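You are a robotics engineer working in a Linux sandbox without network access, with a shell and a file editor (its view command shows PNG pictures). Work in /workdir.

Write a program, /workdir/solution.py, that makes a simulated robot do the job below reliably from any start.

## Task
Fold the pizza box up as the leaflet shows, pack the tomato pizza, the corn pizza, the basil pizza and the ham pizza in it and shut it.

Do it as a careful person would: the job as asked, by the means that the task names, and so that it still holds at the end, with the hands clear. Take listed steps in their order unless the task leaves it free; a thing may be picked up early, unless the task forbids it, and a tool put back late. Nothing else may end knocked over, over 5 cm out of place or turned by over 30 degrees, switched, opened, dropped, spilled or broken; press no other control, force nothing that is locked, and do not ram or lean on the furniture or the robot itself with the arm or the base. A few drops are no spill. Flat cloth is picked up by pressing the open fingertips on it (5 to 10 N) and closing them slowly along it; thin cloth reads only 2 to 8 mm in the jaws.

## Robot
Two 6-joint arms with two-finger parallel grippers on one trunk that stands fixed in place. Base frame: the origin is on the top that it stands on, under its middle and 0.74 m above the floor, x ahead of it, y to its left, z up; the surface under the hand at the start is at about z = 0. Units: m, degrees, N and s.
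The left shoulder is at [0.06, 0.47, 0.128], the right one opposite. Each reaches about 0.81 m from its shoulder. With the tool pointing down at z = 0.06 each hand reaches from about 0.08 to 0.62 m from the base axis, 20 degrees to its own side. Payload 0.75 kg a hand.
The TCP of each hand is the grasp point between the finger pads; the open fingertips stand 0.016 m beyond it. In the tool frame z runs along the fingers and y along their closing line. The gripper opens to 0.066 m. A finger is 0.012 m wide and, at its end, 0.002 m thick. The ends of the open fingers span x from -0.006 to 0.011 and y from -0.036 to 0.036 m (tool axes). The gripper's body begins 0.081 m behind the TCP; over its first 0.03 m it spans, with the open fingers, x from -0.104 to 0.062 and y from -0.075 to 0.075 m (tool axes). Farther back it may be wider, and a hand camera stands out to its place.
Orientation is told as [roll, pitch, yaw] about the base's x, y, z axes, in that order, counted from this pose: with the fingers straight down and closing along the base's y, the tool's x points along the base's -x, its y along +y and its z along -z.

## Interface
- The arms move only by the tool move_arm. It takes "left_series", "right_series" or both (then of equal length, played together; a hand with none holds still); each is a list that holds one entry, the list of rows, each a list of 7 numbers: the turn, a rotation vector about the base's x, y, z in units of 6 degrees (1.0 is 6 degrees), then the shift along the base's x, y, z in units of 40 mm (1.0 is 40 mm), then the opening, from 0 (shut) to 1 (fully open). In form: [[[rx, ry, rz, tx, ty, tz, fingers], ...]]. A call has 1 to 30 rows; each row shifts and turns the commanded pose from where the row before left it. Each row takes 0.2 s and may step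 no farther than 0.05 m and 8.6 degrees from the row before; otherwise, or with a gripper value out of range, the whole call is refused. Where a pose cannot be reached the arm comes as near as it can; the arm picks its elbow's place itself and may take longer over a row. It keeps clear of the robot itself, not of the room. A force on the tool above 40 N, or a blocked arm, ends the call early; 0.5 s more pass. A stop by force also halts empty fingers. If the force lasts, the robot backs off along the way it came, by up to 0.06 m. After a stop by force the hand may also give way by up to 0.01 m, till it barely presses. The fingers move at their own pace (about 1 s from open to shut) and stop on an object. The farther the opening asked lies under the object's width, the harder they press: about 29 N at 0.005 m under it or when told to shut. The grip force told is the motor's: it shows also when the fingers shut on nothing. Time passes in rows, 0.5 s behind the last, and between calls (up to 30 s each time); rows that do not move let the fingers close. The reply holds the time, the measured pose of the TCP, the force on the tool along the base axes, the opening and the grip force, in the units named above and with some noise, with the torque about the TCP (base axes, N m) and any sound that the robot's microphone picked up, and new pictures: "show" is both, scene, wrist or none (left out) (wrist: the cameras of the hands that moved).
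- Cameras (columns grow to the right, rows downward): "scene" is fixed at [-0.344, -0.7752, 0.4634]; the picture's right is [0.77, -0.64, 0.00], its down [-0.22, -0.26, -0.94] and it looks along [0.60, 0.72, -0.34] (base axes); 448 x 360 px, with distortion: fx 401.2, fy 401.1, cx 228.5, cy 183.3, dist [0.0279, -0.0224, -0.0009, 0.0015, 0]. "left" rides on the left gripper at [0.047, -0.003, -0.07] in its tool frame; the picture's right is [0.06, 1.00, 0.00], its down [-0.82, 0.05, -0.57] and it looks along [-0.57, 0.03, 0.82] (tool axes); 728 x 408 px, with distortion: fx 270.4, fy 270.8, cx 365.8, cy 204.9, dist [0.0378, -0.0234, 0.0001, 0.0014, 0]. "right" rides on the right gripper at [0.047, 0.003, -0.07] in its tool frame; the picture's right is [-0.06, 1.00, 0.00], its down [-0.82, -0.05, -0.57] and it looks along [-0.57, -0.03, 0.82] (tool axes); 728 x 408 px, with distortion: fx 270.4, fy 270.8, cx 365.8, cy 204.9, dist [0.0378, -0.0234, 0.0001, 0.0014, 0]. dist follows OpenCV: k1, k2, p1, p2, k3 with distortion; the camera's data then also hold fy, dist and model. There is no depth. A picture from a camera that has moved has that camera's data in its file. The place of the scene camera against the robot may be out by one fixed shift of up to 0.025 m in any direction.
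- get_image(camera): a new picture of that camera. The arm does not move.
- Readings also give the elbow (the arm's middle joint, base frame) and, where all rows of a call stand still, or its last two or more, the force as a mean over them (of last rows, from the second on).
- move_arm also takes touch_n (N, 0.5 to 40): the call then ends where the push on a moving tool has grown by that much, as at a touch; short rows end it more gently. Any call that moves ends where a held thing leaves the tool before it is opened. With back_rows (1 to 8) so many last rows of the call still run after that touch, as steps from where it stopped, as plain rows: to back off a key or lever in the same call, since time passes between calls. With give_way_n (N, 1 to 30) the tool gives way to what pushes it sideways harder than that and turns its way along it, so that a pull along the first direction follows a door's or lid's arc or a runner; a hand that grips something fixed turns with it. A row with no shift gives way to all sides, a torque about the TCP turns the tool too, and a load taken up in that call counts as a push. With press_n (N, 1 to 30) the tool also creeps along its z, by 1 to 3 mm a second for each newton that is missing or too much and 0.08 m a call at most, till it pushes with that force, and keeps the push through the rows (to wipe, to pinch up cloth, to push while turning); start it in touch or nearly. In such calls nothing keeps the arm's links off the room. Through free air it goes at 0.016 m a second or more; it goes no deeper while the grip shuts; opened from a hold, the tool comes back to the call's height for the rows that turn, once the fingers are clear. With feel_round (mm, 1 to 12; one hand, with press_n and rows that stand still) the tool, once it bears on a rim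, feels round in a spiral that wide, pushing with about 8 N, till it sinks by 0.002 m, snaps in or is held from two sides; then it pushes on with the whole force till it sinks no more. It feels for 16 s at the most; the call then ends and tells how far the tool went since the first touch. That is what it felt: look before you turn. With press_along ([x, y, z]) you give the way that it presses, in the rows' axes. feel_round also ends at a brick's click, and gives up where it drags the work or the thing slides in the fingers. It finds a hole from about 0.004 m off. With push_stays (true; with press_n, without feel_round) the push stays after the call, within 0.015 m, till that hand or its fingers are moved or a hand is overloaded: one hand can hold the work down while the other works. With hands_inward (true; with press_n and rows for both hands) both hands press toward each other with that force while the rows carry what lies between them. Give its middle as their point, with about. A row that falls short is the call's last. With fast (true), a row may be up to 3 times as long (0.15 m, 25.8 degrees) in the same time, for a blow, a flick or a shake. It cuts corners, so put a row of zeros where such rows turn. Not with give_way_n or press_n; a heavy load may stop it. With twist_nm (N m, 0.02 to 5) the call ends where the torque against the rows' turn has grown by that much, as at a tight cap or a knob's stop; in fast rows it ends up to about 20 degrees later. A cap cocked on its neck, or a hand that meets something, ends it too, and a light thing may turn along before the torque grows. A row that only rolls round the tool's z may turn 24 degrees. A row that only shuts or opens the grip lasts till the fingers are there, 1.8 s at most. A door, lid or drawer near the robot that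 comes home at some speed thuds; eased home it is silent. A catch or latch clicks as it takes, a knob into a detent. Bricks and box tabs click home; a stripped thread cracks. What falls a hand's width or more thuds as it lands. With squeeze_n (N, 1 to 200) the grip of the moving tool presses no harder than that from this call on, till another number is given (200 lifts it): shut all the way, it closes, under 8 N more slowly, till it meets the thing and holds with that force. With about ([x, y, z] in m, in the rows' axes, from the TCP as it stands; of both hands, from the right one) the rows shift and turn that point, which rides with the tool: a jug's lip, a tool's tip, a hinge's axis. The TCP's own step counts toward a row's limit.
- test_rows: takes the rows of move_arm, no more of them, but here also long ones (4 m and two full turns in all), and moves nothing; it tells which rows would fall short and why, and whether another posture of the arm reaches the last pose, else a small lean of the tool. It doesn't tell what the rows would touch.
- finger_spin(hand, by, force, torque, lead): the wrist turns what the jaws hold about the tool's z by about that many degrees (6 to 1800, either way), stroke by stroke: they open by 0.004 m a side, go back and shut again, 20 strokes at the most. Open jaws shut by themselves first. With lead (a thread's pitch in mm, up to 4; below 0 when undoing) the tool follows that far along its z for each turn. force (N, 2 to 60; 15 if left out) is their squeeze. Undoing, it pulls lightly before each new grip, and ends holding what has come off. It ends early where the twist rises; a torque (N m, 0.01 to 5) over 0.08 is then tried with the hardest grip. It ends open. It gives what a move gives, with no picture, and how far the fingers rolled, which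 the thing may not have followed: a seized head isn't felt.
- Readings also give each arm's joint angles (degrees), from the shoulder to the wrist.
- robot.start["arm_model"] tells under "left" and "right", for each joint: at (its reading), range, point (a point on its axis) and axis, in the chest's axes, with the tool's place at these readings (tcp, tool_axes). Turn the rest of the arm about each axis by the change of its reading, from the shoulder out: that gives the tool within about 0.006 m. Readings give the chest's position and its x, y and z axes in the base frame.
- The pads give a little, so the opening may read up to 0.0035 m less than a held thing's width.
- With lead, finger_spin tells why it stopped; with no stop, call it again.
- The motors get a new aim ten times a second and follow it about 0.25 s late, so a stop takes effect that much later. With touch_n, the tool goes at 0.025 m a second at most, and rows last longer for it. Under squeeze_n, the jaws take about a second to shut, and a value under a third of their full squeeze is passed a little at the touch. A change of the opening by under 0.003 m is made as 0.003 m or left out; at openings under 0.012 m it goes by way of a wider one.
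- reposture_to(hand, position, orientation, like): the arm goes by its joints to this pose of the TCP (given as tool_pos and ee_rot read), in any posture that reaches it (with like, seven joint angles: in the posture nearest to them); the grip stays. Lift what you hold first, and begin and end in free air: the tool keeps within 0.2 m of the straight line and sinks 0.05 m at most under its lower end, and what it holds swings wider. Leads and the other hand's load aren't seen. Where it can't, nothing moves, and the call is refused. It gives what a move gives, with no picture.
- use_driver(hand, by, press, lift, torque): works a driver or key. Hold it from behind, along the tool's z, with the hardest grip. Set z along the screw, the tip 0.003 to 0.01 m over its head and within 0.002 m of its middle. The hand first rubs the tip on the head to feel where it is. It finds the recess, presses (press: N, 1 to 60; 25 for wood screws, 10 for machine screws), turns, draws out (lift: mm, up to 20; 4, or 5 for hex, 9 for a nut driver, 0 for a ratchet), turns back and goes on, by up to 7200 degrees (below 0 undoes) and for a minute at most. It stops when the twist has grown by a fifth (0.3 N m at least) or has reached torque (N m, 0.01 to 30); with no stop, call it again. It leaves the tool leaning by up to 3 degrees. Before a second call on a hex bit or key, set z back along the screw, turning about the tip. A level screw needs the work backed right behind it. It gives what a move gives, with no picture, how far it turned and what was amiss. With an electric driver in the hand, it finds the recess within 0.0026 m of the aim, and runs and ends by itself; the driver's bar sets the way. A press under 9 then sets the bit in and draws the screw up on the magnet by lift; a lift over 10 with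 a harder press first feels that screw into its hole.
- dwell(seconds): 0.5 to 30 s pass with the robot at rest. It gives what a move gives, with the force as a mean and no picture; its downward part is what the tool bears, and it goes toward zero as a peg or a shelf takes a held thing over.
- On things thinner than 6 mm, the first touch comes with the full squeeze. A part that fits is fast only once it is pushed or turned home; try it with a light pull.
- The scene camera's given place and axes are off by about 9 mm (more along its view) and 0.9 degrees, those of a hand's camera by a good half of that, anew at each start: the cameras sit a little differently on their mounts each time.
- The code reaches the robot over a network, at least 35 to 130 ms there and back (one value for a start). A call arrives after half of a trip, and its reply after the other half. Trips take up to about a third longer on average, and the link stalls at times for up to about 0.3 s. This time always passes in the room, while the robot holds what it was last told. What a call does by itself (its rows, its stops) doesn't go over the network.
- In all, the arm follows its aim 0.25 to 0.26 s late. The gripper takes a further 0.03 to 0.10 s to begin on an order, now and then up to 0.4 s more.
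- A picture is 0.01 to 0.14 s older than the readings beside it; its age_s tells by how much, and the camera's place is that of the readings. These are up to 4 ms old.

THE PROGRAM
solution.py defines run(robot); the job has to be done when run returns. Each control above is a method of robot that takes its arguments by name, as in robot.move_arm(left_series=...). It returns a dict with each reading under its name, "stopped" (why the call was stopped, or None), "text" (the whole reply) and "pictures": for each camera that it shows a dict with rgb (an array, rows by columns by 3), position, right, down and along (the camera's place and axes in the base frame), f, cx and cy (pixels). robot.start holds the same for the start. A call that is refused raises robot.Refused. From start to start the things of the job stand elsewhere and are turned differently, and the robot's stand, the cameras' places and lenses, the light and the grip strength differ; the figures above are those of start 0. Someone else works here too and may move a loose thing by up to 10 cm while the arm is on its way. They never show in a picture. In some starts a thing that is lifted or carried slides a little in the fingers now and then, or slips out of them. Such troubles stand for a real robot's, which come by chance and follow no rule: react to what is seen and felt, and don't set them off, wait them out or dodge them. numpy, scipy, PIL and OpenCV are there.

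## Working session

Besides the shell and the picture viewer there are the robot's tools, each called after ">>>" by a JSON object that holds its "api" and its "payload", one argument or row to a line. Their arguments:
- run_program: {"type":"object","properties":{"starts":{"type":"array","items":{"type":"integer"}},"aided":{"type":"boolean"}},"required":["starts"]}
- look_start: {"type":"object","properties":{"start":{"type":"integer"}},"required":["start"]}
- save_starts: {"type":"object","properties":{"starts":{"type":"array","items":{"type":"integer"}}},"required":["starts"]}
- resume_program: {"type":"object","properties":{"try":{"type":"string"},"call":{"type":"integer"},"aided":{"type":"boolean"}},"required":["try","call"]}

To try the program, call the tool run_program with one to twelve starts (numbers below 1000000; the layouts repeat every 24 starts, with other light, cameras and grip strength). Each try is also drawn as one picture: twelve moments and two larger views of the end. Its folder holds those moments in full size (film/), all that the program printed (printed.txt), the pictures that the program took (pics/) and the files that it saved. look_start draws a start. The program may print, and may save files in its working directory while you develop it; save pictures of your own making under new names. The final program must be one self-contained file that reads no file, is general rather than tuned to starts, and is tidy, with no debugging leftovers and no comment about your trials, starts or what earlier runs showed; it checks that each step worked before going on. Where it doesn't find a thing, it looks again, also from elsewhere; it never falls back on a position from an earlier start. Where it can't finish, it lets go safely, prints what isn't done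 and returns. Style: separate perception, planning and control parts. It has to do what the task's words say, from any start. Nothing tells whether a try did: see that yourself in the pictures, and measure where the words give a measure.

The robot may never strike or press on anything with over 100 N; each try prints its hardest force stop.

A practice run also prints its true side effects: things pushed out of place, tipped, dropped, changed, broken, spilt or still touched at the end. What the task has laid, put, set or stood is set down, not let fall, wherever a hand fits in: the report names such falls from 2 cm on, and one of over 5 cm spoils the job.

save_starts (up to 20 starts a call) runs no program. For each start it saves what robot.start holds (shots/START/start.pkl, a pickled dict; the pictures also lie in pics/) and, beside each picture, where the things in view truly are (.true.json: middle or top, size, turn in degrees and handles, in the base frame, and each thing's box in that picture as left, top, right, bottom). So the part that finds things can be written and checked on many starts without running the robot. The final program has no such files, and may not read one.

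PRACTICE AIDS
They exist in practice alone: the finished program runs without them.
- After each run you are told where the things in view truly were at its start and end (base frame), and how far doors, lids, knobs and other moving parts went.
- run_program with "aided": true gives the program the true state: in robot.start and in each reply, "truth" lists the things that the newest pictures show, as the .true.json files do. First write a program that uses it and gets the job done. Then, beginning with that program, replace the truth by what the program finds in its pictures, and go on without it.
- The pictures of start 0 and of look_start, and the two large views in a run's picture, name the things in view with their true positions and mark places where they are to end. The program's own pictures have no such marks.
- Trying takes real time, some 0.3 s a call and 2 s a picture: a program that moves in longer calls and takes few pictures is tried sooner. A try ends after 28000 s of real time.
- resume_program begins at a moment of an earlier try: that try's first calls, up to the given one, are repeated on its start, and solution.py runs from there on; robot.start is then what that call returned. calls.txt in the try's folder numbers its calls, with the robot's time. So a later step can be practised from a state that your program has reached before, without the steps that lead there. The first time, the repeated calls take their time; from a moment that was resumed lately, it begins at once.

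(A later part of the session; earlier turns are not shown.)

>>> {"api": "run_program", "payload": {
  "starts": [41,25,28,30],
  "aided": true
}}

```text
start 41: the program ran to its end; ended at 1006 s after 486 calls; force stops 2, the hardest at 44 N; side effects: none; picture: runs/096_start41/film.png
truly, at the start (base frame, m): pizza box middle [0.158, 0.129, 0.002], turned -9.0 degrees; tomato pizza middle [0.147, -0.221, 0.021], turned -63.0 degrees; pizza box inside top [0.159, 0.131, 0.003], turned -9.0 degrees; corn pizza middle [0.185, -0.307, 0.021], turned 20.0 degrees; basil pizza middle [0.28, -0.266, 0.021], turned 116.0 degrees; ham pizza middle [0.243, -0.179, 0.021], turned -159.0 degrees; pizza box right front ear middle [0.251, -0.004, 0.002], turned to -0.0 degrees (shut 90.0, open 0.0); pizza box right side middle [0.269, 0.112, 0.002], turned to 0.0 degrees (shut 90.0, open 0.0); pizza box front wall middle [0.141, 0.013, 0.002], turned to -0.0 degrees (shut 90.0, open 0.0); pizza box wall top middle [0.136, -0.015, 0.002], turned to -0.0 degrees (shut 90.0, open 0.0); pizza box inner wall middle [0.132, -0.042, 0.002], turned to 0.0 degrees (shut 90.0, open 0.0); wooden serving board middle [0.214, -0.243, 0.006], turned -66.0 degrees; pizza box right back ear middle [0.286, 0.227, 0.002], turned to 0.0 degrees (shut 90.0, open 0.0); leaflet middle [0.436, 0.24, 0.133], turned -92.0 degrees; pizza box back wall middle [0.176, 0.244, 0.002], turned to -0.0 degrees (shut 90.0, open 0.0); pizza box left side middle [0.048, 0.146, 0.002], turned to 0.0 degrees (shut 90.0, open 0.0)
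truly, at the end (base frame, m): pizza box middle [0.193, 0.02, 0.002], turned 4.0 degrees; tomato pizza middle [0.148, -0.223, 0.021], turned -65.0 degrees; pizza box inside top [0.193, 0.022, 0.003], turned 4.0 degrees; corn pizza middle [0.184, -0.31, 0.021], turned 19.0 degrees; basil pizza middle [0.28, -0.27, 0.021], turned 115.0 degrees; ham pizza middle [0.244, -0.183, 0.021], turned -160.0 degrees; pizza box left lid wing middle [0.095, 0.245, 0.021], turned to 87.9 degrees (shut 90.0, open 0.0); pizza box lid flap middle [0.171, 0.337, 0.022], turned to 82.6 degrees (shut 90.0, open 0.0); pizza box lid middle [0.177, 0.248, 0.002], turned to 0.1 degrees (shut 90.0, open 0.0); pizza box right lid wing middle [0.26, 0.257, 0.021], turned to 87.1 degrees (shut 90.0, open 0.0); pizza box left back ear middle [0.084, 0.125, 0.026], turned to -32.8 degrees (shut 90.0, open 0.0); pizza box back wall middle [0.185, 0.137, 0.002], turned to -0.1 degrees (shut 90.0, open 0.0); pizza box right back ear middle [0.282, 0.141, 0.027], turned to -22.0 degrees (shut 90.0, open 0.0); wooden serving board middle [0.214, -0.247, 0.006], turned -67.0 degrees; pizza box left side middle [0.107, 0.014, 0.027], turned to 89.5 degrees (shut 90.0, open 0.0); leaflet middle [0.436, 0.24, 0.133], turned -92.0 degrees
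truly, parts that move: pizza box right front ear turns from 90 (shut) to 0 (open) degrees: -0 at the start, -46.2 to 0.5 on the way, -22.4 at the end; pizza box right side turns from 90 (shut) to 0 (open) degrees: 0 at the start, 0 to 153.3 on the way, 89.7 at the end; pizza box front wall turns from 90 (shut) to 0 (open) degrees: -0 at the start, -0.2 to 1.1 on the way, 1 at the end; pizza box wall top turns from 90 (shut) to 0 (open) degrees: -0 at the start, -0.1 to 10.5 on the way, 1.4 at the end; pizza box inner wall turns from 90 (shut) to 0 (open) degrees: 0 at the start, -0.1 to 141 on the way, 83.2 at the end; pizza box right back ear turns from 90 (shut) to 0 (open) degrees: 0 at the start, -46.6 to 0.4 on the way, -22 at the end; pizza box back wall turns from 90 (shut) to 0 (open) degrees: -0 at the start, -0.4 to 0.3 on the way, -0.1 at the end; pizza box left side turns from 90 (shut) to 0 (open) degrees: 0 at the start, 0 to 155.8 on the way, 89.5 at the end

start 25: the program ran to its end; ended at 1463 s after 665 calls; force stops 0; side effects: none; picture: runs/096_start25/film.png
truly, at the start (base frame, m): pizza box middle [0.183, -0.065, 0.002], turned 169.0 degrees; tomato pizza middle [0.103, 0.207, 0.021], turned 97.0 degrees; pizza box inside top [0.182, -0.067, 0.003], turned 169.0 degrees; corn pizza middle [0.096, 0.3, 0.021], turned -180.0 degrees; basil pizza middle [-0.007, 0.292, 0.021], turned -84.0 degrees; ham pizza middle [0.0, 0.199, 0.021], turned 1.0 degrees; pizza box left front ear middle [0.315, 0.029, 0.002], turned to -0.0 degrees (shut 90.0, open 0.0); pizza box left side middle [0.292, -0.086, 0.002], turned to 0.0 degrees (shut 90.0, open 0.0); pizza box front wall middle [0.205, 0.05, 0.002], turned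 to -0.0 degrees (shut 90.0, open 0.0); pizza box wall top middle [0.21, 0.078, 0.002], turned to -0.0 degrees (shut 90.0, open 0.0); pizza box inner wall middle [0.216, 0.105, 0.002], turned to 0.0 degrees (shut 90.0, open 0.0); pizza box left back ear middle [0.27, -0.2, 0.002], turned to 0.0 degrees (shut 90.0, open 0.0); pizza box right front ear middle [0.096, 0.072, 0.002], turned to -0.0 degrees (shut 90.0, open 0.0); pizza box right side middle [0.073, -0.043, 0.002], turned to 0.0 degrees (shut 90.0, open 0.0); pizza box back wall middle [0.16, -0.179, 0.002], turned to -0.0 degrees (shut 90.0, open 0.0); pizza box right back ear middle [0.051, -0.158, 0.002], turned to 0.0 degrees (shut 90.0, open 0.0)
truly, at the end (base frame, m): pizza box middle [0.173, -0.012, 0.002], turned 177.0 degrees; tomato pizza middle [0.103, 0.207, 0.021], turned 97.0 degrees; pizza box inside top [0.173, -0.014, 0.003], turned 177.0 degrees; corn pizza middle [0.096, 0.3, 0.021], turned -180.0 degrees; basil pizza middle [-0.007, 0.292, 0.021], turned -84.0 degrees; ham pizza middle [0.0, 0.199, 0.021], turned 1.0 degrees; pizza box right lid wing middle [0.078, -0.239, 0.021], turned to 88.8 degrees (shut 90.0, open 0.0); pizza box lid middle [0.161, -0.24, 0.002], turned to 0.1 degrees (shut 90.0, open 0.0); pizza box right back ear middle [0.064, -0.117, 0.027], turned to -37.3 degrees (shut 90.0, open 0.0); pizza box lid flap middle [0.156, -0.33, 0.022], turned to 81.1 degrees (shut 90.0, open 0.0); pizza box back wall middle [0.167, -0.129, 0.002], turned to -0.1 degrees (shut 90.0, open 0.0); pizza box left lid wing middle [0.243, -0.248, 0.021], turned to 87.0 degrees (shut 90.0, open 0.0); pizza box left back ear middle [0.26, -0.133, 0.026], turned to -11.4 degrees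 (shut 90.0, open 0.0); pizza box right side middle [0.087, -0.008, 0.027], turned to 90.1 degrees (shut 90.0, open 0.0); leaflet middle [-0.168, -0.113, 0.133], turned 92.0 degrees; pizza box left side middle [0.261, -0.017, 0.027], turned to 86.7 degrees (shut 90.0, open 0.0)
truly, parts that move: pizza box left front ear turns from 90 (shut) to 0 (open) degrees: -0 at the start, -28.4 to -0 on the way, -11.4 at the end; pizza box left side turns from 90 (shut) to 0 (open) degrees: 0 at the start, 0 to 148.5 on the way, 86.7 at the end; pizza box front wall turns from 90 (shut) to 0 (open) degrees: -0 at the start, -0.2 to 0.5 on the way, 0.2 at the end; pizza box wall top turns from 90 (shut) to 0 (open) degrees: -0 at the start, -0.1 to 122.5 on the way, 68.2 at the end; pizza box inner wall turns from 90 (shut) to 0 (open) degrees: 0 at the start, 0 to 24 on the way, 10.3 at the end; pizza box left back ear turns from 90 (shut) to 0 (open) degrees: 0 at the start, -29 to 0.1 on the way, -11.4 at the end; pizza box right front ear turns from 90 (shut) to 0 (open) degrees: -0 at the start, -68.8 to 0.5 on the way, -37.9 at the end; pizza box right side turns from 90 (shut) to 0 (open) degrees: 0 at the start, 0 to 159.4 on the way, 90.1 at the end
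FAILED Unfinished('the near wing does not stay up')

start 28: the program ran to its end; ended at 840 s after 407 calls; force stops 0; side effects: none; picture: runs/096_start28/film.png
truly, at the start (base frame, m): pizza box middle [0.194, 0.102, 0.002], turned -3.0 degrees; tomato pizza middle [0.113, -0.199, 0.021], turned -80.0 degrees; pizza box inside top [0.194, 0.103, 0.003], turned -3.0 degrees; corn pizza middle [0.125, -0.293, 0.021], turned 3.0 degrees; basil pizza middle [0.228, -0.28, 0.021], turned 99.0 degrees; ham pizza middle [0.216, -0.186, 0.021], turned -176.0 degrees; pizza box right lid wing middle [0.306, 0.328, 0.002], turned to 0.0 degrees (shut 90.0, open 0.0); pizza box lid flap middle [0.209, 0.437, 0.002], turned to 0.0 degrees (shut 90.0, open 0.0); pizza box lid middle [0.204, 0.33, 0.002], turned to 0.0 degrees (shut 90.0, open 0.0); pizza box right back ear middle [0.31, 0.213, 0.002], turned to 0.0 degrees (shut 90.0, open 0.0); wooden serving board middle [0.171, -0.239, 0.006], turned -83.0 degrees; pizza box back wall middle [0.199, 0.218, 0.002], turned to -0.0 degrees (shut 90.0, open 0.0); pizza box left lid wing middle [0.103, 0.338, 0.002], turned to 0.0 degrees (shut 90.0, open 0.0); pizza box right side middle [0.305, 0.097, 0.002], turned to 0.0 degrees (shut 90.0, open 0.0)
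truly, at the end (base frame, m): pizza box middle [0.186, 0.036, 0.002], turned 3.0 degrees; tomato pizza middle [0.113, -0.199, 0.021], turned -80.0 degrees; pizza box inside top [0.186, 0.037, 0.003], turned 3.0 degrees; corn pizza middle [0.125, -0.293, 0.021], turned 3.0 degrees; basil pizza middle [0.228, -0.28, 0.021], turned 99.0 degrees; ham pizza middle [0.216, -0.186, 0.021], turned -176.0 degrees; pizza box left lid wing middle [0.093, 0.263, 0.021], turned to 89.2 degrees (shut 90.0, open 0.0); pizza box lid flap middle [0.171, 0.353, 0.022], turned to 82.2 degrees (shut 90.0, open 0.0); pizza box lid middle [0.175, 0.264, 0.002], turned to 0.1 degrees (shut 90.0, open 0.0); pizza box right lid wing middle [0.257, 0.271, 0.021], turned to 89.6 degrees (shut 90.0, open 0.0); pizza box left back ear middle [0.078, 0.142, 0.026], turned to -35.3 degrees (shut 90.0, open 0.0); pizza box back wall middle [0.18, 0.152, 0.002], turned to -0.1 degrees (shut 90.0, open 0.0); pizza box right back ear middle [0.282, 0.152, 0.027], turned to -32.9 degrees (shut 90.0, open 0.0); wooden serving board middle [0.171, -0.239, 0.006], turned -83.0 degrees; pizza box left side middle [0.099, 0.032, 0.027], turned to 89.2 degrees (shut 90.0, open 0.0); pizza box right side middle [0.271, 0.04, 0.027], turned to 91.5 degrees (shut 90.0, open 0.0)
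truly, parts that move: pizza box right lid wing turns from 90 (shut) to 0 (open) degrees: 0 at the start, 0 to 152.2 on the way, 89.6 at the end; pizza box lid flap turns from 90 (shut) to 0 (open) degrees: 0 at the start, 0 to 142 on the way, 82.2 at the end; pizza box lid turns from 90 (shut) to 0 (open) degrees: 0 at the start, -0.1 to 0.2 on the way, 0.1 at the end; pizza box right back ear turns from 90 (shut) to 0 (open) degrees: 0 at the start, -69 to 0.1 on the way, -32.9 at the end; pizza box back wall turns from 90 (shut) to 0 (open) degrees: -0 at the start, -0.2 to 0.2 on the way, -0.1 at the end; pizza box left lid wing turns from 90 (shut) to 0 (open) degrees: 0 at the start, 0 to 151.6 on the way, 89.2 at the end; pizza box right side turns from 90 (shut) to 0 (open) degrees: 0 at the start, 0 to 158.1 on the way, 91.5 at the end; pizza box left back ear turns from 90 (shut) to 0 (open) degrees: 0 at the start, -70.3 to 0.1 on the way, -35.3 at the end

start 30: the program ran to its end; ended at 929 s after 448 calls; force stops 1, the hardest at 40 N; side effects: none; picture: runs/096_start30/film.png
truly, at the start (base frame, m): pizza box middle [0.182, -0.094, 0.002], turned 151.0 degrees; tomato pizza middle [0.156, 0.234, 0.021], turned 128.0 degrees; pizza box inside top [0.181, -0.096, 0.003], turned 151.0 degrees; corn pizza middle [0.101, 0.31, 0.021], turned -149.0 degrees; basil pizza middle [0.017, 0.25, 0.021], turned -53.0 degrees; ham pizza middle [0.071, 0.174, 0.021], turned 32.0 degrees; pizza box left lid wing middle [0.16, -0.346, 0.002], turned to 0.0 degrees (shut 90.0, open 0.0); pizza box left back ear middle [0.224, -0.25, 0.002], turned to 0.0 degrees (shut 90.0, open 0.0); pizza box left side middle [0.28, -0.148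, 0.002], turned to 0.0 degrees (shut 90.0, open 0.0); pizza box lid middle [0.072, -0.295, 0.002], turned to 0.0 degrees (shut 90.0, open 0.0); pizza box back wall middle [0.126, -0.197, 0.002], turned to -0.0 degrees (shut 90.0, open 0.0); pizza box lid flap middle [0.021, -0.389, 0.002], turned to 0.0 degrees (shut 90.0, open 0.0); wooden serving board middle [0.086, 0.242, 0.006], turned 125.0 degrees
truly, at the end (base frame, m): pizza box middle [0.194, -0.021, 0.002], turned 179.0 degrees; tomato pizza middle [0.156, 0.234, 0.021], turned 128.0 degrees; pizza box inside top [0.194, -0.022, 0.003], turned 179.0 degrees; corn pizza middle [0.101, 0.31, 0.021], turned -149.0 degrees; basil pizza middle [0.017, 0.25, 0.021], turned -53.0 degrees; ham pizza middle [0.071, 0.174, 0.021], turned 32.0 degrees; pizza box right lid wing middle [0.108, -0.25, 0.021], turned to 91.0 degrees (shut 90.0, open 0.0); pizza box lid flap middle [0.188, -0.338, 0.022], turned to 81.1 degrees (shut 90.0, open 0.0); pizza box lid middle [0.19, -0.249, 0.002], turned to 0.0 degrees (shut 90.0, open 0.0); pizza box left lid wing middle [0.273, -0.254, 0.021], turned to 85.1 degrees (shut 90.0, open 0.0); pizza box right back ear middle [0.093, -0.132, 0.026], turned to -27.0 degrees (shut 90.0, open 0.0); pizza box back wall middle [0.192, -0.137, 0.002], turned to -0.0 degrees (shut 90.0, open 0.0); pizza box left back ear middle [0.287, -0.138, 0.026], turned to -16.5 degrees (shut 90.0, open 0.0); pizza box right side middle [0.108, -0.019, 0.027], turned to 89.5 degrees (shut 90.0, open 0.0); wooden serving board middle [0.086, 0.242, 0.006], turned 125.0 degrees; pizza box left side middle [0.282, -0.022, 0.027], turned to 88.2 degrees (shut 90.0, open 0.0)
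truly, parts that move: pizza box left lid wing turns from 90 (shut) to 0 (open) degrees: 0 at the start, 0 to 145.4 on the way, 85.1 at the end; pizza box left back ear turns from 90 (shut) to 0 (open) degrees: 0 at the start, -40 to 0.1 on the way, -16.5 at the end; pizza box left side turns from 90 (shut) to 0 (open) degrees: 0 at the start, 0 to 151.4 on the way, 88.2 at the end; pizza box lid turns from 90 (shut) to 0 (open) degrees: 0 at the start, -0.1 to 0.1 on the way, 0 at the end; pizza box back wall turns from 90 (shut) to 0 (open) degrees: -0 at the start, -0.1 to 0.2 on the way, -0 at the end; pizza box lid flap turns from 90 (shut) to 0 (open) degrees: 0 at the start, 0 to 139.9 on the way, 81.1 at the end; pizza box right front ear turns from 90 (shut) to 0 (open) degrees: -0 at the start, -58.4 to 0.4 on the way, -27.4 at the end; pizza box inner wall turns from 90 (shut) to 0 (open) degrees: 0 at the start, -0.1 to 141.1 on the way, 80.2 at the end
```

```bash
cd /workdir; grep -E '^T|^!!|\[call' runs/096_*/log.txt | sed 's#runs/096_start##; s#/log.txt##' | cut -c1-200
```

```text
25:T {'sq': 5, 'flat': 9}
25:T fw d11 h-0 |0 a0 w59 g5 s1 z2 |41 a0 w42 g0 s1 z2
25:T fw d11 h0 |0 a0 w59 g6 s2 z2 |41 a3 w42 g0 s2 z3
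25:T fw d11 h5 |0 a2 w61 g9 s-1 z2 |41 a45 w47 g9 s9 z3
25:T fw d14 h18 |0 a21 w61 g5 s-1 z3 |12 a37 w57 g7 s0 z2 |24 a51 w53 g6 s2 z3 |41 a68 w46 g4 s6 z3
25:T fw d21 h30 |up a120 w22 g0 s-1 z3 |cl a122 w5 g0 s4 z2
25:T fw d42 h47 |up a137 w24 g4 s5 z3 |cl a146 w18 g9 s9 z4
25:T nw d11 h0 |0 a0 w63 g8 s-2 z2 |41 a0 w47 g0 s-2 z4
25:T nw d11 h0 |0 a0 w61 g6 s-0 z2 |41 a0 w47 g0 s-1 z4
25:T nw d11 h0 |0 a0 w61 g10 s0 z2 |41 a1 w46 g0 s-0 z4
25:T nw d11 h0 |0 a0 w60 g8 s2 z2 |41 a2 w45 g0 s1 z4
25:T nw d11 h0 |0 a1 w62 g6 s-2 z2 |41 a44 w49 g5 s8 z4
25:T nw d13 h15 |0 a20 w57 g4 s2 z2 |12 a35 w54 g7 s3 z3 |24 a48 w49 g3 s8 z3 |41 a66 w45 g4 s9 z4
25:T nw d20 h29 |up a118 w21 g0 s2 z4 |cl a124 w5 g0 s9 z4
25:T nw d42 h48 |up a140 w25 g4 s2 z4 |cl a159 w14 g3 s7 z5
25:T iw d12 h-0 |0 a0 w61 g6 s2 z3 |41 a17 w51 g10 s6 z4
25:T iw d14 h14 |0 a4 w59 g7 s1 z2 |12 a10 w58 g4 s0 z3 |24 a16 w55 g6 s1 z3 |41 a22 w52 g4 s2 z4
25:T iw d18 h24 |0 a10 w58 g6 s1 z2 |12 a18 w51 g6 s0 z3 |24 a24 w41 g2 s-0 z3 |41 a22 w28 g0 s-0 z3
25:T iw d37 h43 |up a18 w22 g0 s-2 z3 |cl a18 w22 g0 s-2 z3
25:T lf d15 h-0 |0 a0 w55 g8 s3 z2 |41 a17 w39 g0 s9 z4
25:T lf d21 h14 |0 a17 w62 g3 s2 z2 |12 a33 w58 g8 s4 z3 |24 a50 w54 g6 s5 z3 |41 a74 w47 g4 s6 z4
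25:T lf d29 h27 |up a139 w20 g0 s2 z4 |cl a139 w20 g0 s2 z4
25:T fwg d15 h-0 |0 a0 w59 g9 s-3 z3 |41 a9 w42 g0 s-3 z3
25:T fwg d15 h5 |0 a9 w56 g9 s0 z3 |41 a52 w38 g9 s5 z4
25:T fwg d24 h18 |up a87 w34 g8 s7 z4 |cl a113 w11 g0 s5 z3
25:T fwg d34 h38 |up a148 w15 g0 s3 z4 |cl a148 w15 g0 s3 z4
25:T nwg d15 h-0 |0 a0 w59 g6 s1 z3 |41 a0 w41 g0 s1 z4
25:T nwg d15 h-0 |0 a0 w56 g8 s3 z3 |41 a0 w38 g0 s1 z4
25:T nwg d15 h-0 |0 a0 w58 g5 s2 z2 |41 a0 w39 g0 s2 z4
25:T nwg d15 h-0 |0 a0 w56 g9 s2 z2 |41 a0 w41 g0 s1 z4
25:T nwg d15 h0 |0 a0 w56 g7 s3 z2 |41 a0 w38 g0 s3 z4
25:T nwg d15 h-0 |0 a0 w56 g9 s2 z2 |41 a0 w41 g0 s2 z4
25:T nwg d15 h-0 |0 a0 w56 g7 s3 z3 |41 a0 w39 g0 s2 z4
25:T nwg d15 h-0 |0 a0 w57 g6 s3 z2 |41 a0 w39 g0 s1 z4
25:T nwg d15 h-0 |0 a0 w58 g5 s5 z2 |41 a0 w38 g0 s5 z4
25:T nwg d15 h-0 |0 a0 w59 g5 s0 z3 |41 a0 w41 g0 s0 z4
25:T nwg d15 h-0 |0 a0 w57 g9 s2 z3 |41 a1 w41 g0 s2 z4
25:T nwg d15 h-0 |0 a1 w56 g9 s3 z2 |41 a22 w39 g0 s10 z5
25:T nwg d15 h5 |0 a22 w52 g8 s3 z2 |41 a71 w34 g4 s6 z4
25:T nwg d27 h24 |up a137 w18 g0 s1 z4 |cl a152 w12 g0 s2 z4
25:!! FAILED Unfinished('the near wing does not stay up') call 665
28:T {'sq': 5, 'flat': 9}
28:T nw d11 h-0 |0 a0 w62 g6 s0 z2 |41 a52 w55 g5 s2 z4
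28:T nw d16 h22 |0 a26 w63 g7 s-3 z3 |12 a42 w60 g3 s-3 z3 |24 a59 w56 g5 s-2 z3 |41 a80 w47 g4 s2 z4
28:T nw d26 h36 |up a128 w20 g0 s2 z4 |cl a141 w12 g9 s6 z5
28:T nw d42 h50 |up a143 w24 g7 s1 z4 |cl a150 w17 g9 s4 z5
28:T fw d11 h0 |0 a0 w62 g6 s0 z3 |41 a52 w55 g5 s2 z4
28:T fw d16 h21 |0 a27 w60 g7 s-1 z3 |12 a43 w58 g3 s-1 z3 |24 a60 w54 g4 s-0 z3 |41 a83 w46 g6 s0 z4
28:T fw d26 h36 |up a130 w20 g0 s0 z4 |cl a141 w12 g8 s5 z5
28:T fw d42 h50 |up a143 w26 g7 s-1 z4 |cl a149 w18 g10 s4 z6
28:T iw d12 h-0 |0 a0 w61 g6 s2 z3 |41 a26 w55 g6 s2 z4
28:T iw d14 h16 |0 a10 w59 g7 s-0 z3 |12 a17 w58 g4 s-0 z3 |24 a26 w56 g5 s-1 z3 |41 a42 w52 g3 s1 z4
28:T iw d19 h26 |up a75 w34 g0 s0 z3 |cl a132 w8 g7 s3 z4
28:T lf d15 h0 |0 a0 w62 g8 s0 z2 |41 a0 w39 g0 s1 z4
28:T lf d15 h0 |0 a0 w57 g5 s3 z2 |41 a57 w48 g7 s5 z4
28:T lf d15 h7 |0 a30 w62 g5 s1 z2 |41 a84 w38 g0 s5 z4
28:T lf d33 h31 |up a142 w21 g0 s2 z4 |cl a142 w21 g0 s2 z4
28:T fwg d15 h0 |0 a0 w58 g9 s-0 z3 |41 a54 w46 g6 s2 z4
28:T fwg d23 h17 |up a96 w34 g2 s3 z4 |cl a136 w10 g3 s4 z3
28:T fwg d34 h40 |up a152 w16 g0 s-1 z3 |cl a152 w16 g0 s-1 z3
28:T nwg d15 h0 |0 a0 w62 g6 s2 z3 |41 a0 w40 g0 s2 z4
28:T nwg d15 h-0 |0 a0 w59 g7 s5 z2 |41 a58 w49 g8 s5 z4
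28:T nwg d25 h21 |up a106 w35 g0 s0 z4 |cl a151 w11 g0 s2 z4
30:T {'sq': 7, 'flat': 16}
30:T fw d11 h0 |0 a0 w56 g8 s4 z2 |41 a7 w39 g0 s6 z3
30:T fw d11 h6 |0 a7 w57 g12 s3 z2 |41 a51 w46 g17 s8 z3
30:T fw d16 h22 |0 a27 w59 g5 s-0 z2 |12 a43 w56 g7 s-0 z3 |24 a59 w53 g7 s-1 z3 |41 a86 w44 g4 s-0 z4
30:T fw d29 h39 |up a133 w19 g1 s2 z3 |cl a140 w11 g9 s8 z4
30:T fw d42 h50 |up a142 w24 g6 s1 z4 |cl a147 w19 g9 s4 z5
30:T nw d11 h0 |0 a0 w58 g14 s3 z2 |41 a10 w43 g0 s9 z3
30:  [call 148] stops so far: 1, the hardest at 40 N | stopped in row 24 (right hand): the force on the tool passed its limit at 40 N (the readings are from after the stop)
30:T nw d13 h14 |0 a16 w60 g8 s1 z3 |12 a31 w59 g8 s1 z3 |24 a46 w57 g7 s1 z3 |41 a67 w52 g4 s1 z4
30:T nw d20 h28 |up a122 w21 g0 s-0 z3 |cl a137 w11 g0 s5 z4
30:T nw d42 h49 |up a142 w24 g6 s5 z4 |cl a148 w17 g9 s8 z5
30:T iw d12 h-0 |0 a0 w58 g14 s4 z3 |41 a41 w45 g7 s4 z4
30:T iw d14 h15 |0 a21 w58 g4 s1 z2 |12 a32 w56 g8 s0 z3 |24 a44 w54 g6 s0 z3 |41 a67 w47 g5 s1 z4
30:T iw d21 h29 |up a113 w20 g0 s1 z3 |cl a141 w10 g0 s3 z3
30:T lf d15 h-0 |0 a0 w57 g16 s2 z2 |41 a19 w38 g0 s13 z4
30:T lf d21 h13 |0 a19 w61 g8 s-0 z2 |12 a38 w58 g5 s-0 z3 |24 a56 w54 g7 s-1 z3 |41 a89 w43 g0 s-1 z3
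30:T lf d34 h32 |up a140 w23 g0 s1 z3 |cl a140 w23 g0 s1 z3
30:T fwg d15 h-0 |0 a0 w56 g14 s3 z2 |41 a5 w40 g0 s-0 z3
30:T fwg d15 h-0 |0 a6 w56 g15 s2 z2 |41 a47 w38 g6 s4 z3
30:T fwg d22 h14 |0 a24 w58 g7 s0 z2 |12 a43 w55 g8 s0 z3 |24 a62 w51 g4 s-0 z3 |41 a95 w38 g2 s-0 z3
30:T fwg d34 h34 |up a145 w18 g0 s1 z3 |cl a145 w18 g0 s1 z3
30:T nwg d15 h-0 |0 a0 w56 g15 s3 z3 |41 a12 w40 g0 s6 z4
30:T nwg d15 h10 |0 a12 w56 g15 s2 z2 |41 a57 w38 g3 s10 z5
30:T nwg d15 h5 |0 a31 w50 g4 s5 z3 |41 a98 w32 g0 s4 z4
30:T nwg d34 h35 |up a147 w19 g0 s2 z4 |cl a155 w14 g0 s2 z4
41:T {'sq': 7, 'flat': 16}
41:T nw d11 h-0 |0 a0 w58 g14 s0 z2 |41 a10 w42 g0 s9 z4
41:T nw d11 h5 |0 a10 w56 g9 s3 z2 |41 a15 w41 g0 s11 z4
41:T nw d12 h8 |0 a15 w57 g12 s0 z2 |41 a55 w46 g16 s8 z4
41:T nw d15 h20 |0 a23 w58 g9 s1 z3 |12 a38 w56 g6 s1 z3 |24 a46 w57 g6 s1 z4 |41 a67 w52 g4 s2 z5
41:T nw d23 h32 |up a120 w21 g0 s2 z5 |cl a134 w5 g0 s13 z5
41:T nw d42 h49 |up a142 w21 g8 s5 z6 |cl a154 w14 g5 s7 z6
41:T fw d11 h0 |0 a0 w56 g10 s4 z3 |41 a2 w42 g0 s2 z3
41:T fw d11 h0 |0 a2 w56 g9 s5 z3 |41 a43 w47 g15 s3 z3
41:T fw d14 h17 |0 a21 w62 g6 s-2 z3 |12 a37 w60 g8 s-2 z3 |24 a53 w57 g5 s-2 z3 |41 a74 w50 g6 s1 z3
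41:T fw d23 h33 |up a130 w17 g2 s2 z3 |cl a139 w10 g9 s7 z4
41:T fw d42 h50 |up a141 w24 g6 s6 z3 |cl a149 w16 g9 s9 z5
41:T iw d12 h0 |0 a0 w58 g15 s2 z2 |41 a44 w49 g13 s1 z2
41:T iw d15 h18 |0 a22 w57 g6 s-1 z2 |12 a34 w55 g6 s-2 z2 |24 a46 w53 g4 s-2 z3 |41 a68 w44 g5 s1 z3
41:T iw d24 h33 |up a117 w20 g0 s-2 z3 |cl a135 w13 g0 s-2 z2
41:T iw d42 h48 |up a140 w23 g0 s-4 z3 |cl a140 w23 g0 s-4 z3
41:  [call 313] stops so far: 1, the hardest at 44 N | stopped in row 10 (left hand): the force on the tool passed its limit at 44 N (the readings are from after the stop)
41:  [call 324] stops so far: 2, the hardest at 44 N | stopped in row 10 (left hand): the force on the tool passed its limit at 40 N (the readings are from after the stop)
41:T lf d15 h0 |0 a0 w59 g16 s1 z3 |41 a20 w38 g0 s12 z5
41:T lf d22 h16 |0 a20 w62 g6 s1 z3 |12 a39 w59 g9 s1 z3 |24 a58 w55 g7 s1 z4 |41 a92 w42 g0 s2 z4
41:T lf d34 h33 |up a141 w22 g0 s1 z4 |cl a141 w22 g0 s1 z4
41:T fwg d15 h0 |0 a1 w55 g13 s3 z3 |41 a10 w37 g0 s1 z3
41:T fwg d23 h18 |up a71 w49 g7 s2 z4 |cl a54 w38 g12 s6 z4
41:T fwg d25 h21 |up a127 w22 g0 s-0 z3 |cl a150 w13 g0 s1 z3
41:T nwg d15 h0 |0 a0 w55 g15 s1 z2 |41 a18 w37 g0 s9 z3
41:T nwg d15 h8 |0 a18 w51 g9 s3 z2 |41 a67 w34 g9 s9 z5
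41:T nwg d27 h24 |up a132 w20 g0 s2 z4 |cl a149 w13 g0 s3 z4
```

```bash
cd /workdir; cat src/a_model.py src/b_perception.py
```

```text
# =============================================================== the box's model

def box_panels():
    """name: (parent, crease's middle, outward direction, convex outline) of the flat blank, in mm.

    The box's frame has x away from the robot's mast, y toward the lid and z up."""
    both = lambda half: half + [(-x, y) for x, y in half[::-1]]
    panels = {
        "base": (None, (0, 0), (1, 0), both([(86.5, -91.5), (86.5, 91.5)])),
        "front wall": ("base", (0, -91.5), (0, -1), both([(87, -141.5), (87, -91.5)])),
        "wall top": ("front wall", (0, -141.5), (0, -1), both([(84, -148.5), (84, -141.5)])),
        "inner wall": ("wall top", (0, -148.5), (0, -1), both([(81, -198), (84, -148.5)])),
        "back wall": ("base", (0, 91.5), (0, 1), both([(87, 91.5), (87, 141.5)])),
        "lid": ("back wall", (0, 141.5), (0, 1), both([(82, 141.5), (82, 314.7)])),
        "lid flap": ("lid", (0, 314.7), (0, 1), both([(77.5, 314.7), (65.5, 356.5)])),
    }
    for side, s in (("near", -1), ("far", 1)):
        mirrored = lambda outline: [(s * x, y) for x, y in outline]
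        panels[f"{side} wall"] = ("base", (s * 86.5, 0), (s, 0),
                                  mirrored([(86.5, -88), (136.5, -88), (136.5, 88), (86.5, 88)]))
        panels[f"{side} front ear"] = (f"{side} wall", (s * 112, -88), (0, -1), mirrored(
            [(89.5, -88), (89.5, -149), (124.5, -149), (134.5, -129), (134.5, -88)]))
        panels[f"{side} back ear"] = (f"{side} wall", (s * 112, 88), (0, 1), mirrored(
            [(89.5, 88), (134.5, 88), (134.5, 125), (125, 144.5), (89.5, 144.5)]))
        panels[f"{side} wing"] = ("lid", (s * 82, 230), (s, 0), mirrored(
            [(82, 146), (96, 152), (110, 166), (123.7, 192), (123.7, 292), (82, 308)]))
    return panels


def edge_samples(panels, card):
    """Points on both faces' outlines of all panels: panel number, flat place and direction."""
    samples = []
    for number, (_, _, _, outline) in enumerate(panels.values()):
        corners = np.array(outline, float) * MM
        for a, b in zip(corners, np.roll(corners, -1, 0)):
            length = np.linalg.norm(b - a)
            for s in np.arange(3 * MM, length - 2 * MM, 4 * MM):
                point = a + (b - a) * s / length
                on_tab = point[1] < -197 * MM and 28 * MM < abs(point[0]) < 67 * MM
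                samples += [(number, [*point, z], [*unit(b - a), 0]) for z in (0, card) if not on_tab]
    return [np.array(column) for column in zip(*samples)]


class Box:
    """The blank as the leaflet draws it."""

    CARD = 3 * MM
    PANELS = box_panels()
    NAMES = list(PANELS)
    EDGE_PANEL, EDGE_POINT, EDGE_ALONG = edge_samples(PANELS, CARD)


def box_frame(place):
    """Origin and axes of the box from its middle and the heading of its lid."""
    x, y, heading = place
    toward_lid = np.array([np.cos(heading), np.sin(heading), 0.0])
    across = np.cross(toward_lid, UP)
    return np.array([x, y, 0.0]), np.column_stack([across * np.sign(across[0]), toward_lid, UP])


def panel_poses(angles, frame):
    """For each panel the matrix and shift that take its flat points to the base frame."""
    mats, shifts = [], []
    for (parent, middle, outward, _), angle in zip(Box.PANELS.values(), angles):
        if parent is None:
            shift, mat = frame
        else:
            k = Box.NAMES.index(parent)
            hinge = np.array([middle[0] * MM, middle[1] * MM, Box.CARD / 2])
            fold = rot(np.array([outward[1], -outward[0], 0]) * angle)
            mat, shift = mats[k] @ fold, shifts[k] + mats[k] @ (hinge - fold @ hinge)
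        mats.append(mat)
        shifts.append(shift)
    return np.array(mats), np.array(shifts)


def carried(poses, panel, flat):
    return np.einsum("nij,nj->ni", poses[0][panel], flat) + poses[1][panel]


def borne_by(*names):
    """Marks the panels of these names and those that hang on them."""
    marks = np.zeros(len(Box.NAMES), bool)
    for k, (panel, (parent, *_)) in enumerate(Box.PANELS.items()):
        marks[k] = panel in names or (parent is not None and marks[Box.NAMES.index(parent)])
    return marks


def box_covers(poses, eye, points, which=None):
    """Whether the rays from the eye through the points meet the card (of the marked panels)."""
    covered = np.zeros(len(points), bool)
    for k, (mat, shift, (_, _, _, outline)) in enumerate(zip(*poses, Box.PANELS.values())):
        if which is not None and not which[k]:
            continue
        start, rays = (eye - shift) @ mat, (points - eye) @ mat
        corners = np.array(outline) * MM
        inward = (np.roll(corners, -1, 0) - corners)[:, ::-1] * [-1, 1]
        inward *= np.sign(((corners.mean(0) - corners) * inward).sum(1))[:, None]
        for z in np.linspace(0, Box.CARD, 3):
            far = (z - start[2]) / (rays[:, 2] + 1e-12)
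            hit = start[:2] + rays[:, :2] * far[:, None]
            covered |= (far > 0) & (hit @ inward.T >= (corners * inward).sum(1)).all(1)
    return covered


# =============================================================== perception

def brownness(rgb):
    return (rgb[..., 0] - rgb[..., 2]) / (rgb.sum(-1) + 12)


def is_card(rgb):
    return (brownness(rgb) > 0.063) & (rgb.mean(-1) > 36) & (rgb[..., 0] < 1.32 * rgb[..., 1])


def is_pale(rgb):
    return (brownness(rgb) < 0.047) & (rgb.mean(-1) > 80)


def card_map(rgb):
    """1 where the picture shows card, -1 where it shows something pale, and 0 elsewhere."""
    return is_card(rgb).astype(np.float32) - is_pale(rgb)


def table_colour(picture):
    """The colour in which a camera shows the pale table."""
    rgb = np.asarray(picture["rgb"], float).reshape(-1, 3)
    plain = rgb[brownness(rgb) < 0.09]
    light = plain.mean(1)
    return np.median(plain[light > 0.7 * np.percentile(light, 95)], 0)


class View:
    """A picture with the lens and the pose of its camera (axes: right, down, along as columns).

    Its colours are balanced so that the table shows as a grey of 170."""

    def __init__(self, picture, white):
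        self.position = np.array(picture["position"], float)
        self.axes = nearest_rotation(np.column_stack([picture[k] for k in ("right", "down", "along")]))
        self.focal = np.array([picture["f"], picture.get("fy", picture["f"])], float)
        self.centre = np.array([picture["cx"], picture["cy"]], float)
        self.dist = np.array(picture.get("dist", np.zeros(5)), float)
        self.rgb = cv2.GaussianBlur((picture["rgb"] * (170 / white)).astype(np.float32), (0, 0), 0.7)
        self.marks = card_map(self.rgb)

    def at(self, position, axes):
        view = object.__new__(View)
        vars(view).update(vars(self), position=position, axes=axes)
        return view

    def nudged(self, change):
        """The view turned by change[:3] about its own place and shifted by change[3:]."""
        return self.at(self.position + change[3:], rot(change[:3]) @ self.axes)

    def project(self, points):
        local = (points - self.position) @ self.axes
        depth = np.maximum(local[..., 2], 1e-3)
        x, y = local[..., 0] / depth, local[..., 1] / depth
        k1, k2, p1, p2, k3 = self.dist
        r2 = np.minimum(x * x + y * y, 3.0)
        gain = 1 + r2 * (k1 + r2 * (k2 + r2 * k3))
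        u = x * gain + 2 * p1 * x * y + p2 * (r2 + 2 * x * x)
        v = y * gain + p1 * (r2 + 2 * y * y) + 2 * p2 * x * y
        pixels = np.stack([u, v], -1) * self.focal + self.centre
        return np.where(((r2 < 3.0) & (depth > 5e-3))[..., None], pixels, -1e4)

    def rays(self, pixels):
        """Directions of the rays through pixels, scaled to a depth of one."""
        matrix = np.array([[self.focal[0], 0, self.centre[0]], [0, self.focal[1], self.centre[1]], [0, 0, 1]])
        flat = cv2.undistortPoints(np.asarray(pixels, float).reshape(-1, 1, 2), matrix, self.dist)[:, 0]
        return np.column_stack([flat, np.ones(len(flat))]) @ self.axes.T

    def shows(self, pixels, margin=4):
        return ((pixels > margin) & (pixels < np.array(self.rgb.shape[1::-1]) - 1 - margin)).all(-1)

    def sample(self, pixels, image=None):
        pixels = pixels.astype(np.float32)
        return cv2.remap(self.rgb if image is None else image, pixels[..., 0], pixels[..., 1],
                         cv2.INTER_LINEAR, borderValue=(np.nan,) * 3)

    def across(self, points, along, outward):
        """Pixels of edge points, and the unit normals of their edges in the picture."""
        pixels = self.project(points)
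        tangent = self.project(points + 0.2 * MM * along) - pixels
        normal = tangent[:, ::-1] * [-1, 1] / (np.linalg.norm(tangent, axis=1, keepdims=True) + 1e-12)
        side = ((self.project(points + 0.2 * MM * outward) - pixels) * normal).sum(1)
        return pixels, normal * np.where(side < 0, -1, 1)[:, None]


def peak_offsets(strength, offsets):
    """Sub-pixel place and height of the highest peak in each row."""
    strength = np.clip(np.nan_to_num(strength), 0, None)
    near = np.abs(offsets[None] - offsets[strength.argmax(1)][:, None]) <= 1.5
    weight = near * strength ** 2
    return (weight * offsets).sum(1) / (weight.sum(1) + 1e-12), strength.max(1)


# Outline of a finger as its own camera sees it: from the tip's middle, tool axes, fingers shut.
FINGER_EDGE = np.array([[12.53, 16.77, -40], [4.93, 0.1, -1.6], [-4.93, -0.25, -2.4], [-19.04, 3.67, -40]]) * MM


def fit_mount(shots):
    """Pose of a hand's camera from the fingertips, out of [(view in tip axes, opening)]."""
    points, along = [], []
    for k, (first, last, count) in enumerate(((0.3, 0.95, 14), (0.25, 0.75, 6), (0.05, 0.7, 14))):
        edge = FINGER_EDGE[k + 1] - FINGER_EDGE[k]
        points += [FINGER_EDGE[k] + share * edge for share in np.linspace(first, last, count)]
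        along += [unit(edge)] * count
    points, along, change = np.array(points), np.array(along), np.zeros(6)
    outward = np.array([[1, 0, 1]] * 14 + [[0, -1, 0]] * 6 + [[0, -1, 0]] * 14, float)
    for reach in (35, 25, 15, 8, 4, 3, 3):
        found = []
        for view, opening in shots:
            for side in (1, -1):
                flip = np.array([1, side, 1])
                edge = (points + [0, opening / 2, 0]) * flip
                pixels, normal = view.nudged(change).across(edge, along * flip, outward * flip)
                offsets = np.arange(-reach, reach + 0.1, 0.25)
                red = view.sample(pixels[:, None] + normal[:, None] * offsets[:, None])[..., 0]
                shift, height = peak_offsets((red[:, 4:] - red[:, :-4]) * (red[:, :-4] < 110), offsets[2:-2])
                keep = height > 6
                found.append((view, edge[keep], (pixels + normal * shift[:, None])[keep], normal[keep]))

        def misses(x):
            return np.concatenate([((v.nudged(x).project(p) - t) * n).sum(1) for v, p, t, n in found]
                                  + [x / np.array([20, 20, 20, 12, 12, 12]) / MM])
        change = least_squares(misses, change, loss="soft_l1", f_scale=0.5, x_scale=MM).x
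    view = shots[0][0].nudged(change)
    return (view.position, view.axes), np.mean(np.abs(misses(change)[:-6]) < 0.8)


def silhouette(eye, frame, angles, chosen=slice(None)):
    """Samples of the box's outline as seen from the eye: panel, flat place, point, tangent and way out."""
    poses = panel_poses(angles, frame)
    panel, flat = Box.EDGE_PANEL[chosen], Box.EDGE_POINT[chosen]
    points = carried(poses, panel, flat)
    tangent = np.einsum("nij,nj->ni", poses[0][panel], Box.EDGE_ALONG[chosen])
    outward = np.cross(tangent, unit(points - eye))
    keep = np.linalg.norm(outward, axis=1) > 0.2
    outward = unit(outward + 1e-12)
    covered = lambda mm: box_covers(poses, eye, points + outward * mm * MM)
    left, right = covered(0.3), covered(-0.3)
    outward *= np.where(left, -1, 1)[:, None]
    keep &= (left != right) & ~covered(1.5) & ~covered(4.0)
    return [column[keep] for column in (panel, flat, points, tangent, outward)]


def box_edges(view, frame, angles):
    """The part of the box's outline that is in view: panel, flat place, pixel and outward normal."""
    shown = view.shows(view.project(carried(panel_poses(angles, frame), Box.EDGE_PANEL, Box.EDGE_POINT)))
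    panel, flat, *edge = silhouette(view.position, frame, angles, shown)
    return (panel, flat, *view.across(*edge))


def edge_strength(view, pixels, normal, reach):
    """How much each offset along the normals looks like a step from card, or its dark cut edge, to table."""
    offsets = np.arange(-reach - 9, reach + 4.1, 0.5)
    rgb = view.sample(pixels[:, None] + normal[:, None] * offsets[:, None])
    matter = np.clip(np.maximum(brownness(rgb) / 0.13, (95 - rgb.mean(-1)) / 45), 0, 1)
    card, pale = is_card(rgb), is_pale(rgb)
    good = (card[:, :-22] | card[:, 5:-17] | card[:, 10:-12]) & ~pale[:, 10:-12] & pale[:, 22:]
    return np.nan_to_num((matter[:, 14:-8] - matter[:, 18:-4]) * good), offsets[16:-6]


def search_place(view, place, angles, radius, degrees, skipped=borne_by()):
    """The place around this one at which the box's outline parts card from table best, and how well."""
    marks = cv2.GaussianBlur(view.marks, (0, 0), 2)
    place, best = np.array(place, float), 0.0
    for grid, turns, band in ((8 * MM, np.arange(-degrees, degrees + 1, 3.0), 9 * MM), (2.5 * MM, range(-3, 4), 4 * MM)):
        panel, _, points, _, outward = silhouette(view.position, box_frame(place), angles)
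        keep = np.flatnonzero(~skipped[panel])[::3]
        if not len(keep):
            break
        probes = np.stack([points[keep] - band * outward[keep], points[keep] + band * outward[keep]])
        steps = np.arange(-np.ceil(radius / grid), np.ceil(radius / grid) + 1) * grid
        shifts = np.array([(x, y, 0) for x in steps for y in steps if np.hypot(x, y) < radius + grid])
        pivot, found = points.mean(0) * [1, 1, 0], []
        for angle in turns:
            spin = turn(UP, angle)
            inner, outer = (np.nan_to_num(view.sample(view.project(side + shifts[:, None]), marks))
                            for side in (probes - pivot) @ spin.T + pivot)
            scores = (inner.clip(0) * (-outer).clip(0) + 0.3 * (inner.clip(max=0) - outer.clip(0))).sum(1)
            middle = spin @ ([*place[:2], 0] - pivot) + pivot + shifts[scores.argmax()]
            found.append((scores.max(), *middle[:2], place[2] + np.radians(angle)))
        best, *place = max(found)
        radius = 8 * MM
    return np.array(place), best


def scan_crease(view, frame, angles, name, believed, doubt):
    """The angle of one crease at which its panels cover the most card and the least table."""
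    k, moving, angles = Box.NAMES.index(name), borne_by(name), angles.copy()
    marks = view.marks[::3, ::3]
    rows, columns = np.nonzero(marks)
    points, marks = view.position + view.rays(np.column_stack([columns, rows]) * 3), marks[rows, columns]
    poses = panel_poses(angles, frame)
    hinge = carried(poses, [k], np.array([[*Box.PANELS[name][1], 0]]) * MM)[0] - view.position
    near = np.linalg.norm(np.cross(unit(points - view.position), hinge), axis=1) < 0.26
    keep = near & ~box_covers(poses, view.position, points, ~moving)
    trials, scores = believed + np.radians(np.arange(-99, 100, 3.0)), []
    trials = trials[(np.abs(trials - believed) <= 3.5 * doubt) & (trials > np.radians(-60 if "ear" in name else -3))]
    for angles[k] in trials:
        scores.append(marks[keep][box_covers(panel_poses(angles, frame), view.position, points[keep], moving)].sum())
    scores = np.array(scores) - 12 * np.log1p(((trials - believed) / doubt) ** 2)
    return trials[scores.argmax()]


class World:
    """Kalman filter over both arms' corrections, the box's place and its creases' angles."""

    ARM_DOUBT = np.r_[np.radians([1.0, 0.6, 0.6, 3.0, 1.5, 1.5]), [0.7 * MM] * 3, np.radians([0.4] * 3)]
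    ARM_DRIFT = 0.04 * ARM_DOUBT
    VIEW_DOUBT = np.r_[np.radians([0.15] * 3), [0.6 * MM] * 3]
    SLOTS = {"left": slice(0, 12), "right": slice(12, 24)}
    PLACE = slice(24, 27)
    CREASES = slice(27, None)

    def __init__(self, hands):
        self.hands = hands
        self.state = np.zeros(27 + len(Box.NAMES))
        self.doubt = np.diag(np.r_[self.ARM_DOUBT, self.ARM_DOUBT, np.full(3 + len(Box.NAMES), 1e-4)] ** 2)

    @property
    def place(self):
        return self.state[self.PLACE].copy()

    @property
    def angles(self):
        return self.state[self.CREASES].copy()

    def frame(self):
        return box_frame(self.place)

    def angle(self, name):
        return float(np.degrees(self.angles[Box.NAMES.index(name)]))

    def expect(self, name, degrees, doubt):
        """Sets what a crease is believed to stand at."""
        k = 27 + Box.NAMES.index(name)
        self.doubt[k, :] = self.doubt[:, k] = 0
        self.state[k], self.doubt[k, k] = np.radians(degrees), np.radians(doubt) ** 2

    def loosen(self, shift, degrees, place=None):
        """The box may have moved by this much, from its last place or from a new one."""
        self.doubt[self.PLACE, self.PLACE] += np.diag([shift, shift, np.radians(degrees)]) ** 2
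        if place is not None:
            self.state[self.PLACE] = place

    def camera(self, hand, state):
        """Pose of a hand's camera, carried along as if the box stood at the present estimate."""
        position, axes = hand.model.tip(hand.q, state[self.SLOTS[hand.name]])
        position, axes = position + axes @ hand.mount[0], axes @ hand.mount[1]
        back = rot(UP * (self.state[26] - state[26]))
        return back @ (position - [*state[24:26], 0]) + [*self.state[24:26], 0], back @ axes

    def view(self, hand, picture):
        return View(picture, hand.white).at(*self.camera(hand, self.state))

    def take(self, gain, change, shrink):
        """The Kalman update; the hands get their new corrections."""
        self.state = self.state + gain @ change
        self.doubt = self.doubt - gain @ shrink @ gain.T
        for name, hand in self.hands.items():
            hand.correct(self.state[self.SLOTS[name]].copy())

    def touched(self, hand, lever, height):
        """A fingertip, lever along the closing line, rests on something at this height."""
        def tip_height(state):
            position, axes = hand.model.tip(hand.q, state[self.SLOTS[hand.name]])
            return position[2] + lever * axes[2, 1]
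        now = tip_height(self.state)
        link = np.array([[(tip_height(self.state + 1e-5 * e) - now) / 1e-5 for e in np.eye(len(self.state))]])
        spread = link @ self.doubt @ link.T + (0.5 * MM) ** 2
        if abs(height - now) < 5 * MM:
            self.take(self.doubt @ link.T / spread, np.array([height - now]), spread)

    def observe(self, hand, picture):
        """Takes in a picture and tells whether it shows the box, at its place or moved."""
        slot = self.SLOTS[hand.name]
        self.doubt[slot, slot] += np.diag(self.ARM_DRIFT ** 2)
        state, doubt = self.state, self.doubt
        for shift, degrees in ((0, 0), (8 * MM, 2), (45 * MM, 12)):
            self.state, self.doubt = state.copy(), doubt.copy()
            self.loosen(shift, degrees)
            if self.update(hand, self.view(hand, picture)):
                return True
        self.state, self.doubt = state, doubt
        return False

    def link(self, hand, view):
        """How the view and the creases change with the state, and the inverse of their covariance."""
        count = len(Box.NAMES)
        link = np.zeros((6 + count, len(self.state)))
        link[6:, self.CREASES] = np.eye(count)
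        for k in range(27):
            position, axes = self.camera(hand, self.state + 1e-5 * np.eye(len(self.state))[k])
            link[:6, k] = np.r_[rotvec(axes @ view.axes.T), position - view.position] / 1e-5
        return link, np.linalg.inv(link @ self.doubt @ link.T + np.diag(np.r_[self.VIEW_DOUBT, np.zeros(count)] ** 2))

    def update(self, hand, view):
        """Searches as widely as the doubts ask, fits, and takes the result if the picture bears it out."""
        doubts = np.sqrt(np.diag(self.doubt))
        unsure = [name for name, doubt in zip(Box.NAMES, doubts[self.CREASES]) if doubt > np.radians(6)]
        skipped = borne_by(*unsure)
        variance = np.diag(np.linalg.inv(self.link(hand, view)[1]))
        spread = np.sqrt(variance[3:5].max() + 0.2 ** 2 * variance[:2].max())
        change = np.zeros(6 + len(Box.NAMES))
        if spread > 4 * MM:
            degrees = 3 * min(12, np.ceil(np.degrees(np.sqrt(variance[2]))))
            place = search_place(view, self.place, self.angles, min(3 * spread, 0.13), degrees, skipped)[0]
            if doubts[self.PLACE][0] > 20 * MM:
                self.state[self.PLACE] = place
            change[2] = self.place[2] - place[2]
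            change[3:6] = rot(change[:3]) @ (view.position - [*place[:2], 0]) + [*self.place[:2], 0] - view.position
        if unsure:
            change = self.fit(view, change, self.link(hand, view)[1], (16, 8, 4), skipped)[0]
            for name in unsure:
                doubt = doubts[self.CREASES][Box.NAMES.index(name)]
                angle = scan_crease(view.nudged(change[:6]), self.frame(), self.angles, name,
                                    np.radians(self.angle(name)), doubt)
                self.expect(name, np.degrees(angle), np.degrees(doubt))
            change[6:] = 0
        link, prior = self.link(hand, view)
        change, seen, borne_out = self.fit(view, change, prior, (10 if unsure else 16, 8, 4, 3, 3))
        if not borne_out or change @ prior @ change > 45:
            return False
        self.take(self.doubt @ link.T @ prior, change, np.linalg.inv(prior) - np.linalg.inv(prior + seen))
        return True

    def fit(self, view, change, prior, reaches, skipped=borne_by()):
        """The change of the view and of the creases that lays the box's outline on the picture's.

        Also gives the information in the picture, and whether it bears the outline out."""
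        frame, angles = self.frame(), self.angles
        for reach in reaches:
            panel, flat, pixels, normal = box_edges(view.nudged(change[:6]), frame, angles + change[6:])
            if len(panel) < 12:
                return change, None, False
            inner, outer = view.sample(np.stack([pixels - 5 * normal, pixels + 5 * normal]), view.marks)
            shift, height = peak_offsets(*edge_strength(view, pixels, normal, reach))
            ok = (height > 0.2) & ~skipped[panel]
            if ok.sum() < 12:
                return change, None, False
            panel, flat, target, normal = panel[ok], flat[ok], (pixels + normal * shift[:, None])[ok], normal[ok]

            def misses(x):
                points = carried(panel_poses(angles + x[6:], frame), panel, flat)
                return ((view.nudged(x[:6]).project(points) - target) * normal).sum(1)
            miss = misses(change)
            jac = np.column_stack([(misses(change + 1e-5 * e) - miss) / 1e-5 for e in np.eye(len(change))])
            for k in range(5):
                weight = 0.7 / (1 + (miss / (reach if k < 2 else max(0.5, reach / 8))) ** 2)
                seen = jac.T @ (jac * weight[:, None])
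                change = change - np.linalg.solve(seen + prior, jac.T @ (weight * miss) + prior @ change)
                miss = misses(change)
        good, bad = (np.abs(miss) < 1.5).sum(), ((inner < -0.5) | (outer > 0.5)).sum()
        return change, seen, good >= 25 and bad < 3 + 0.15 * good
```

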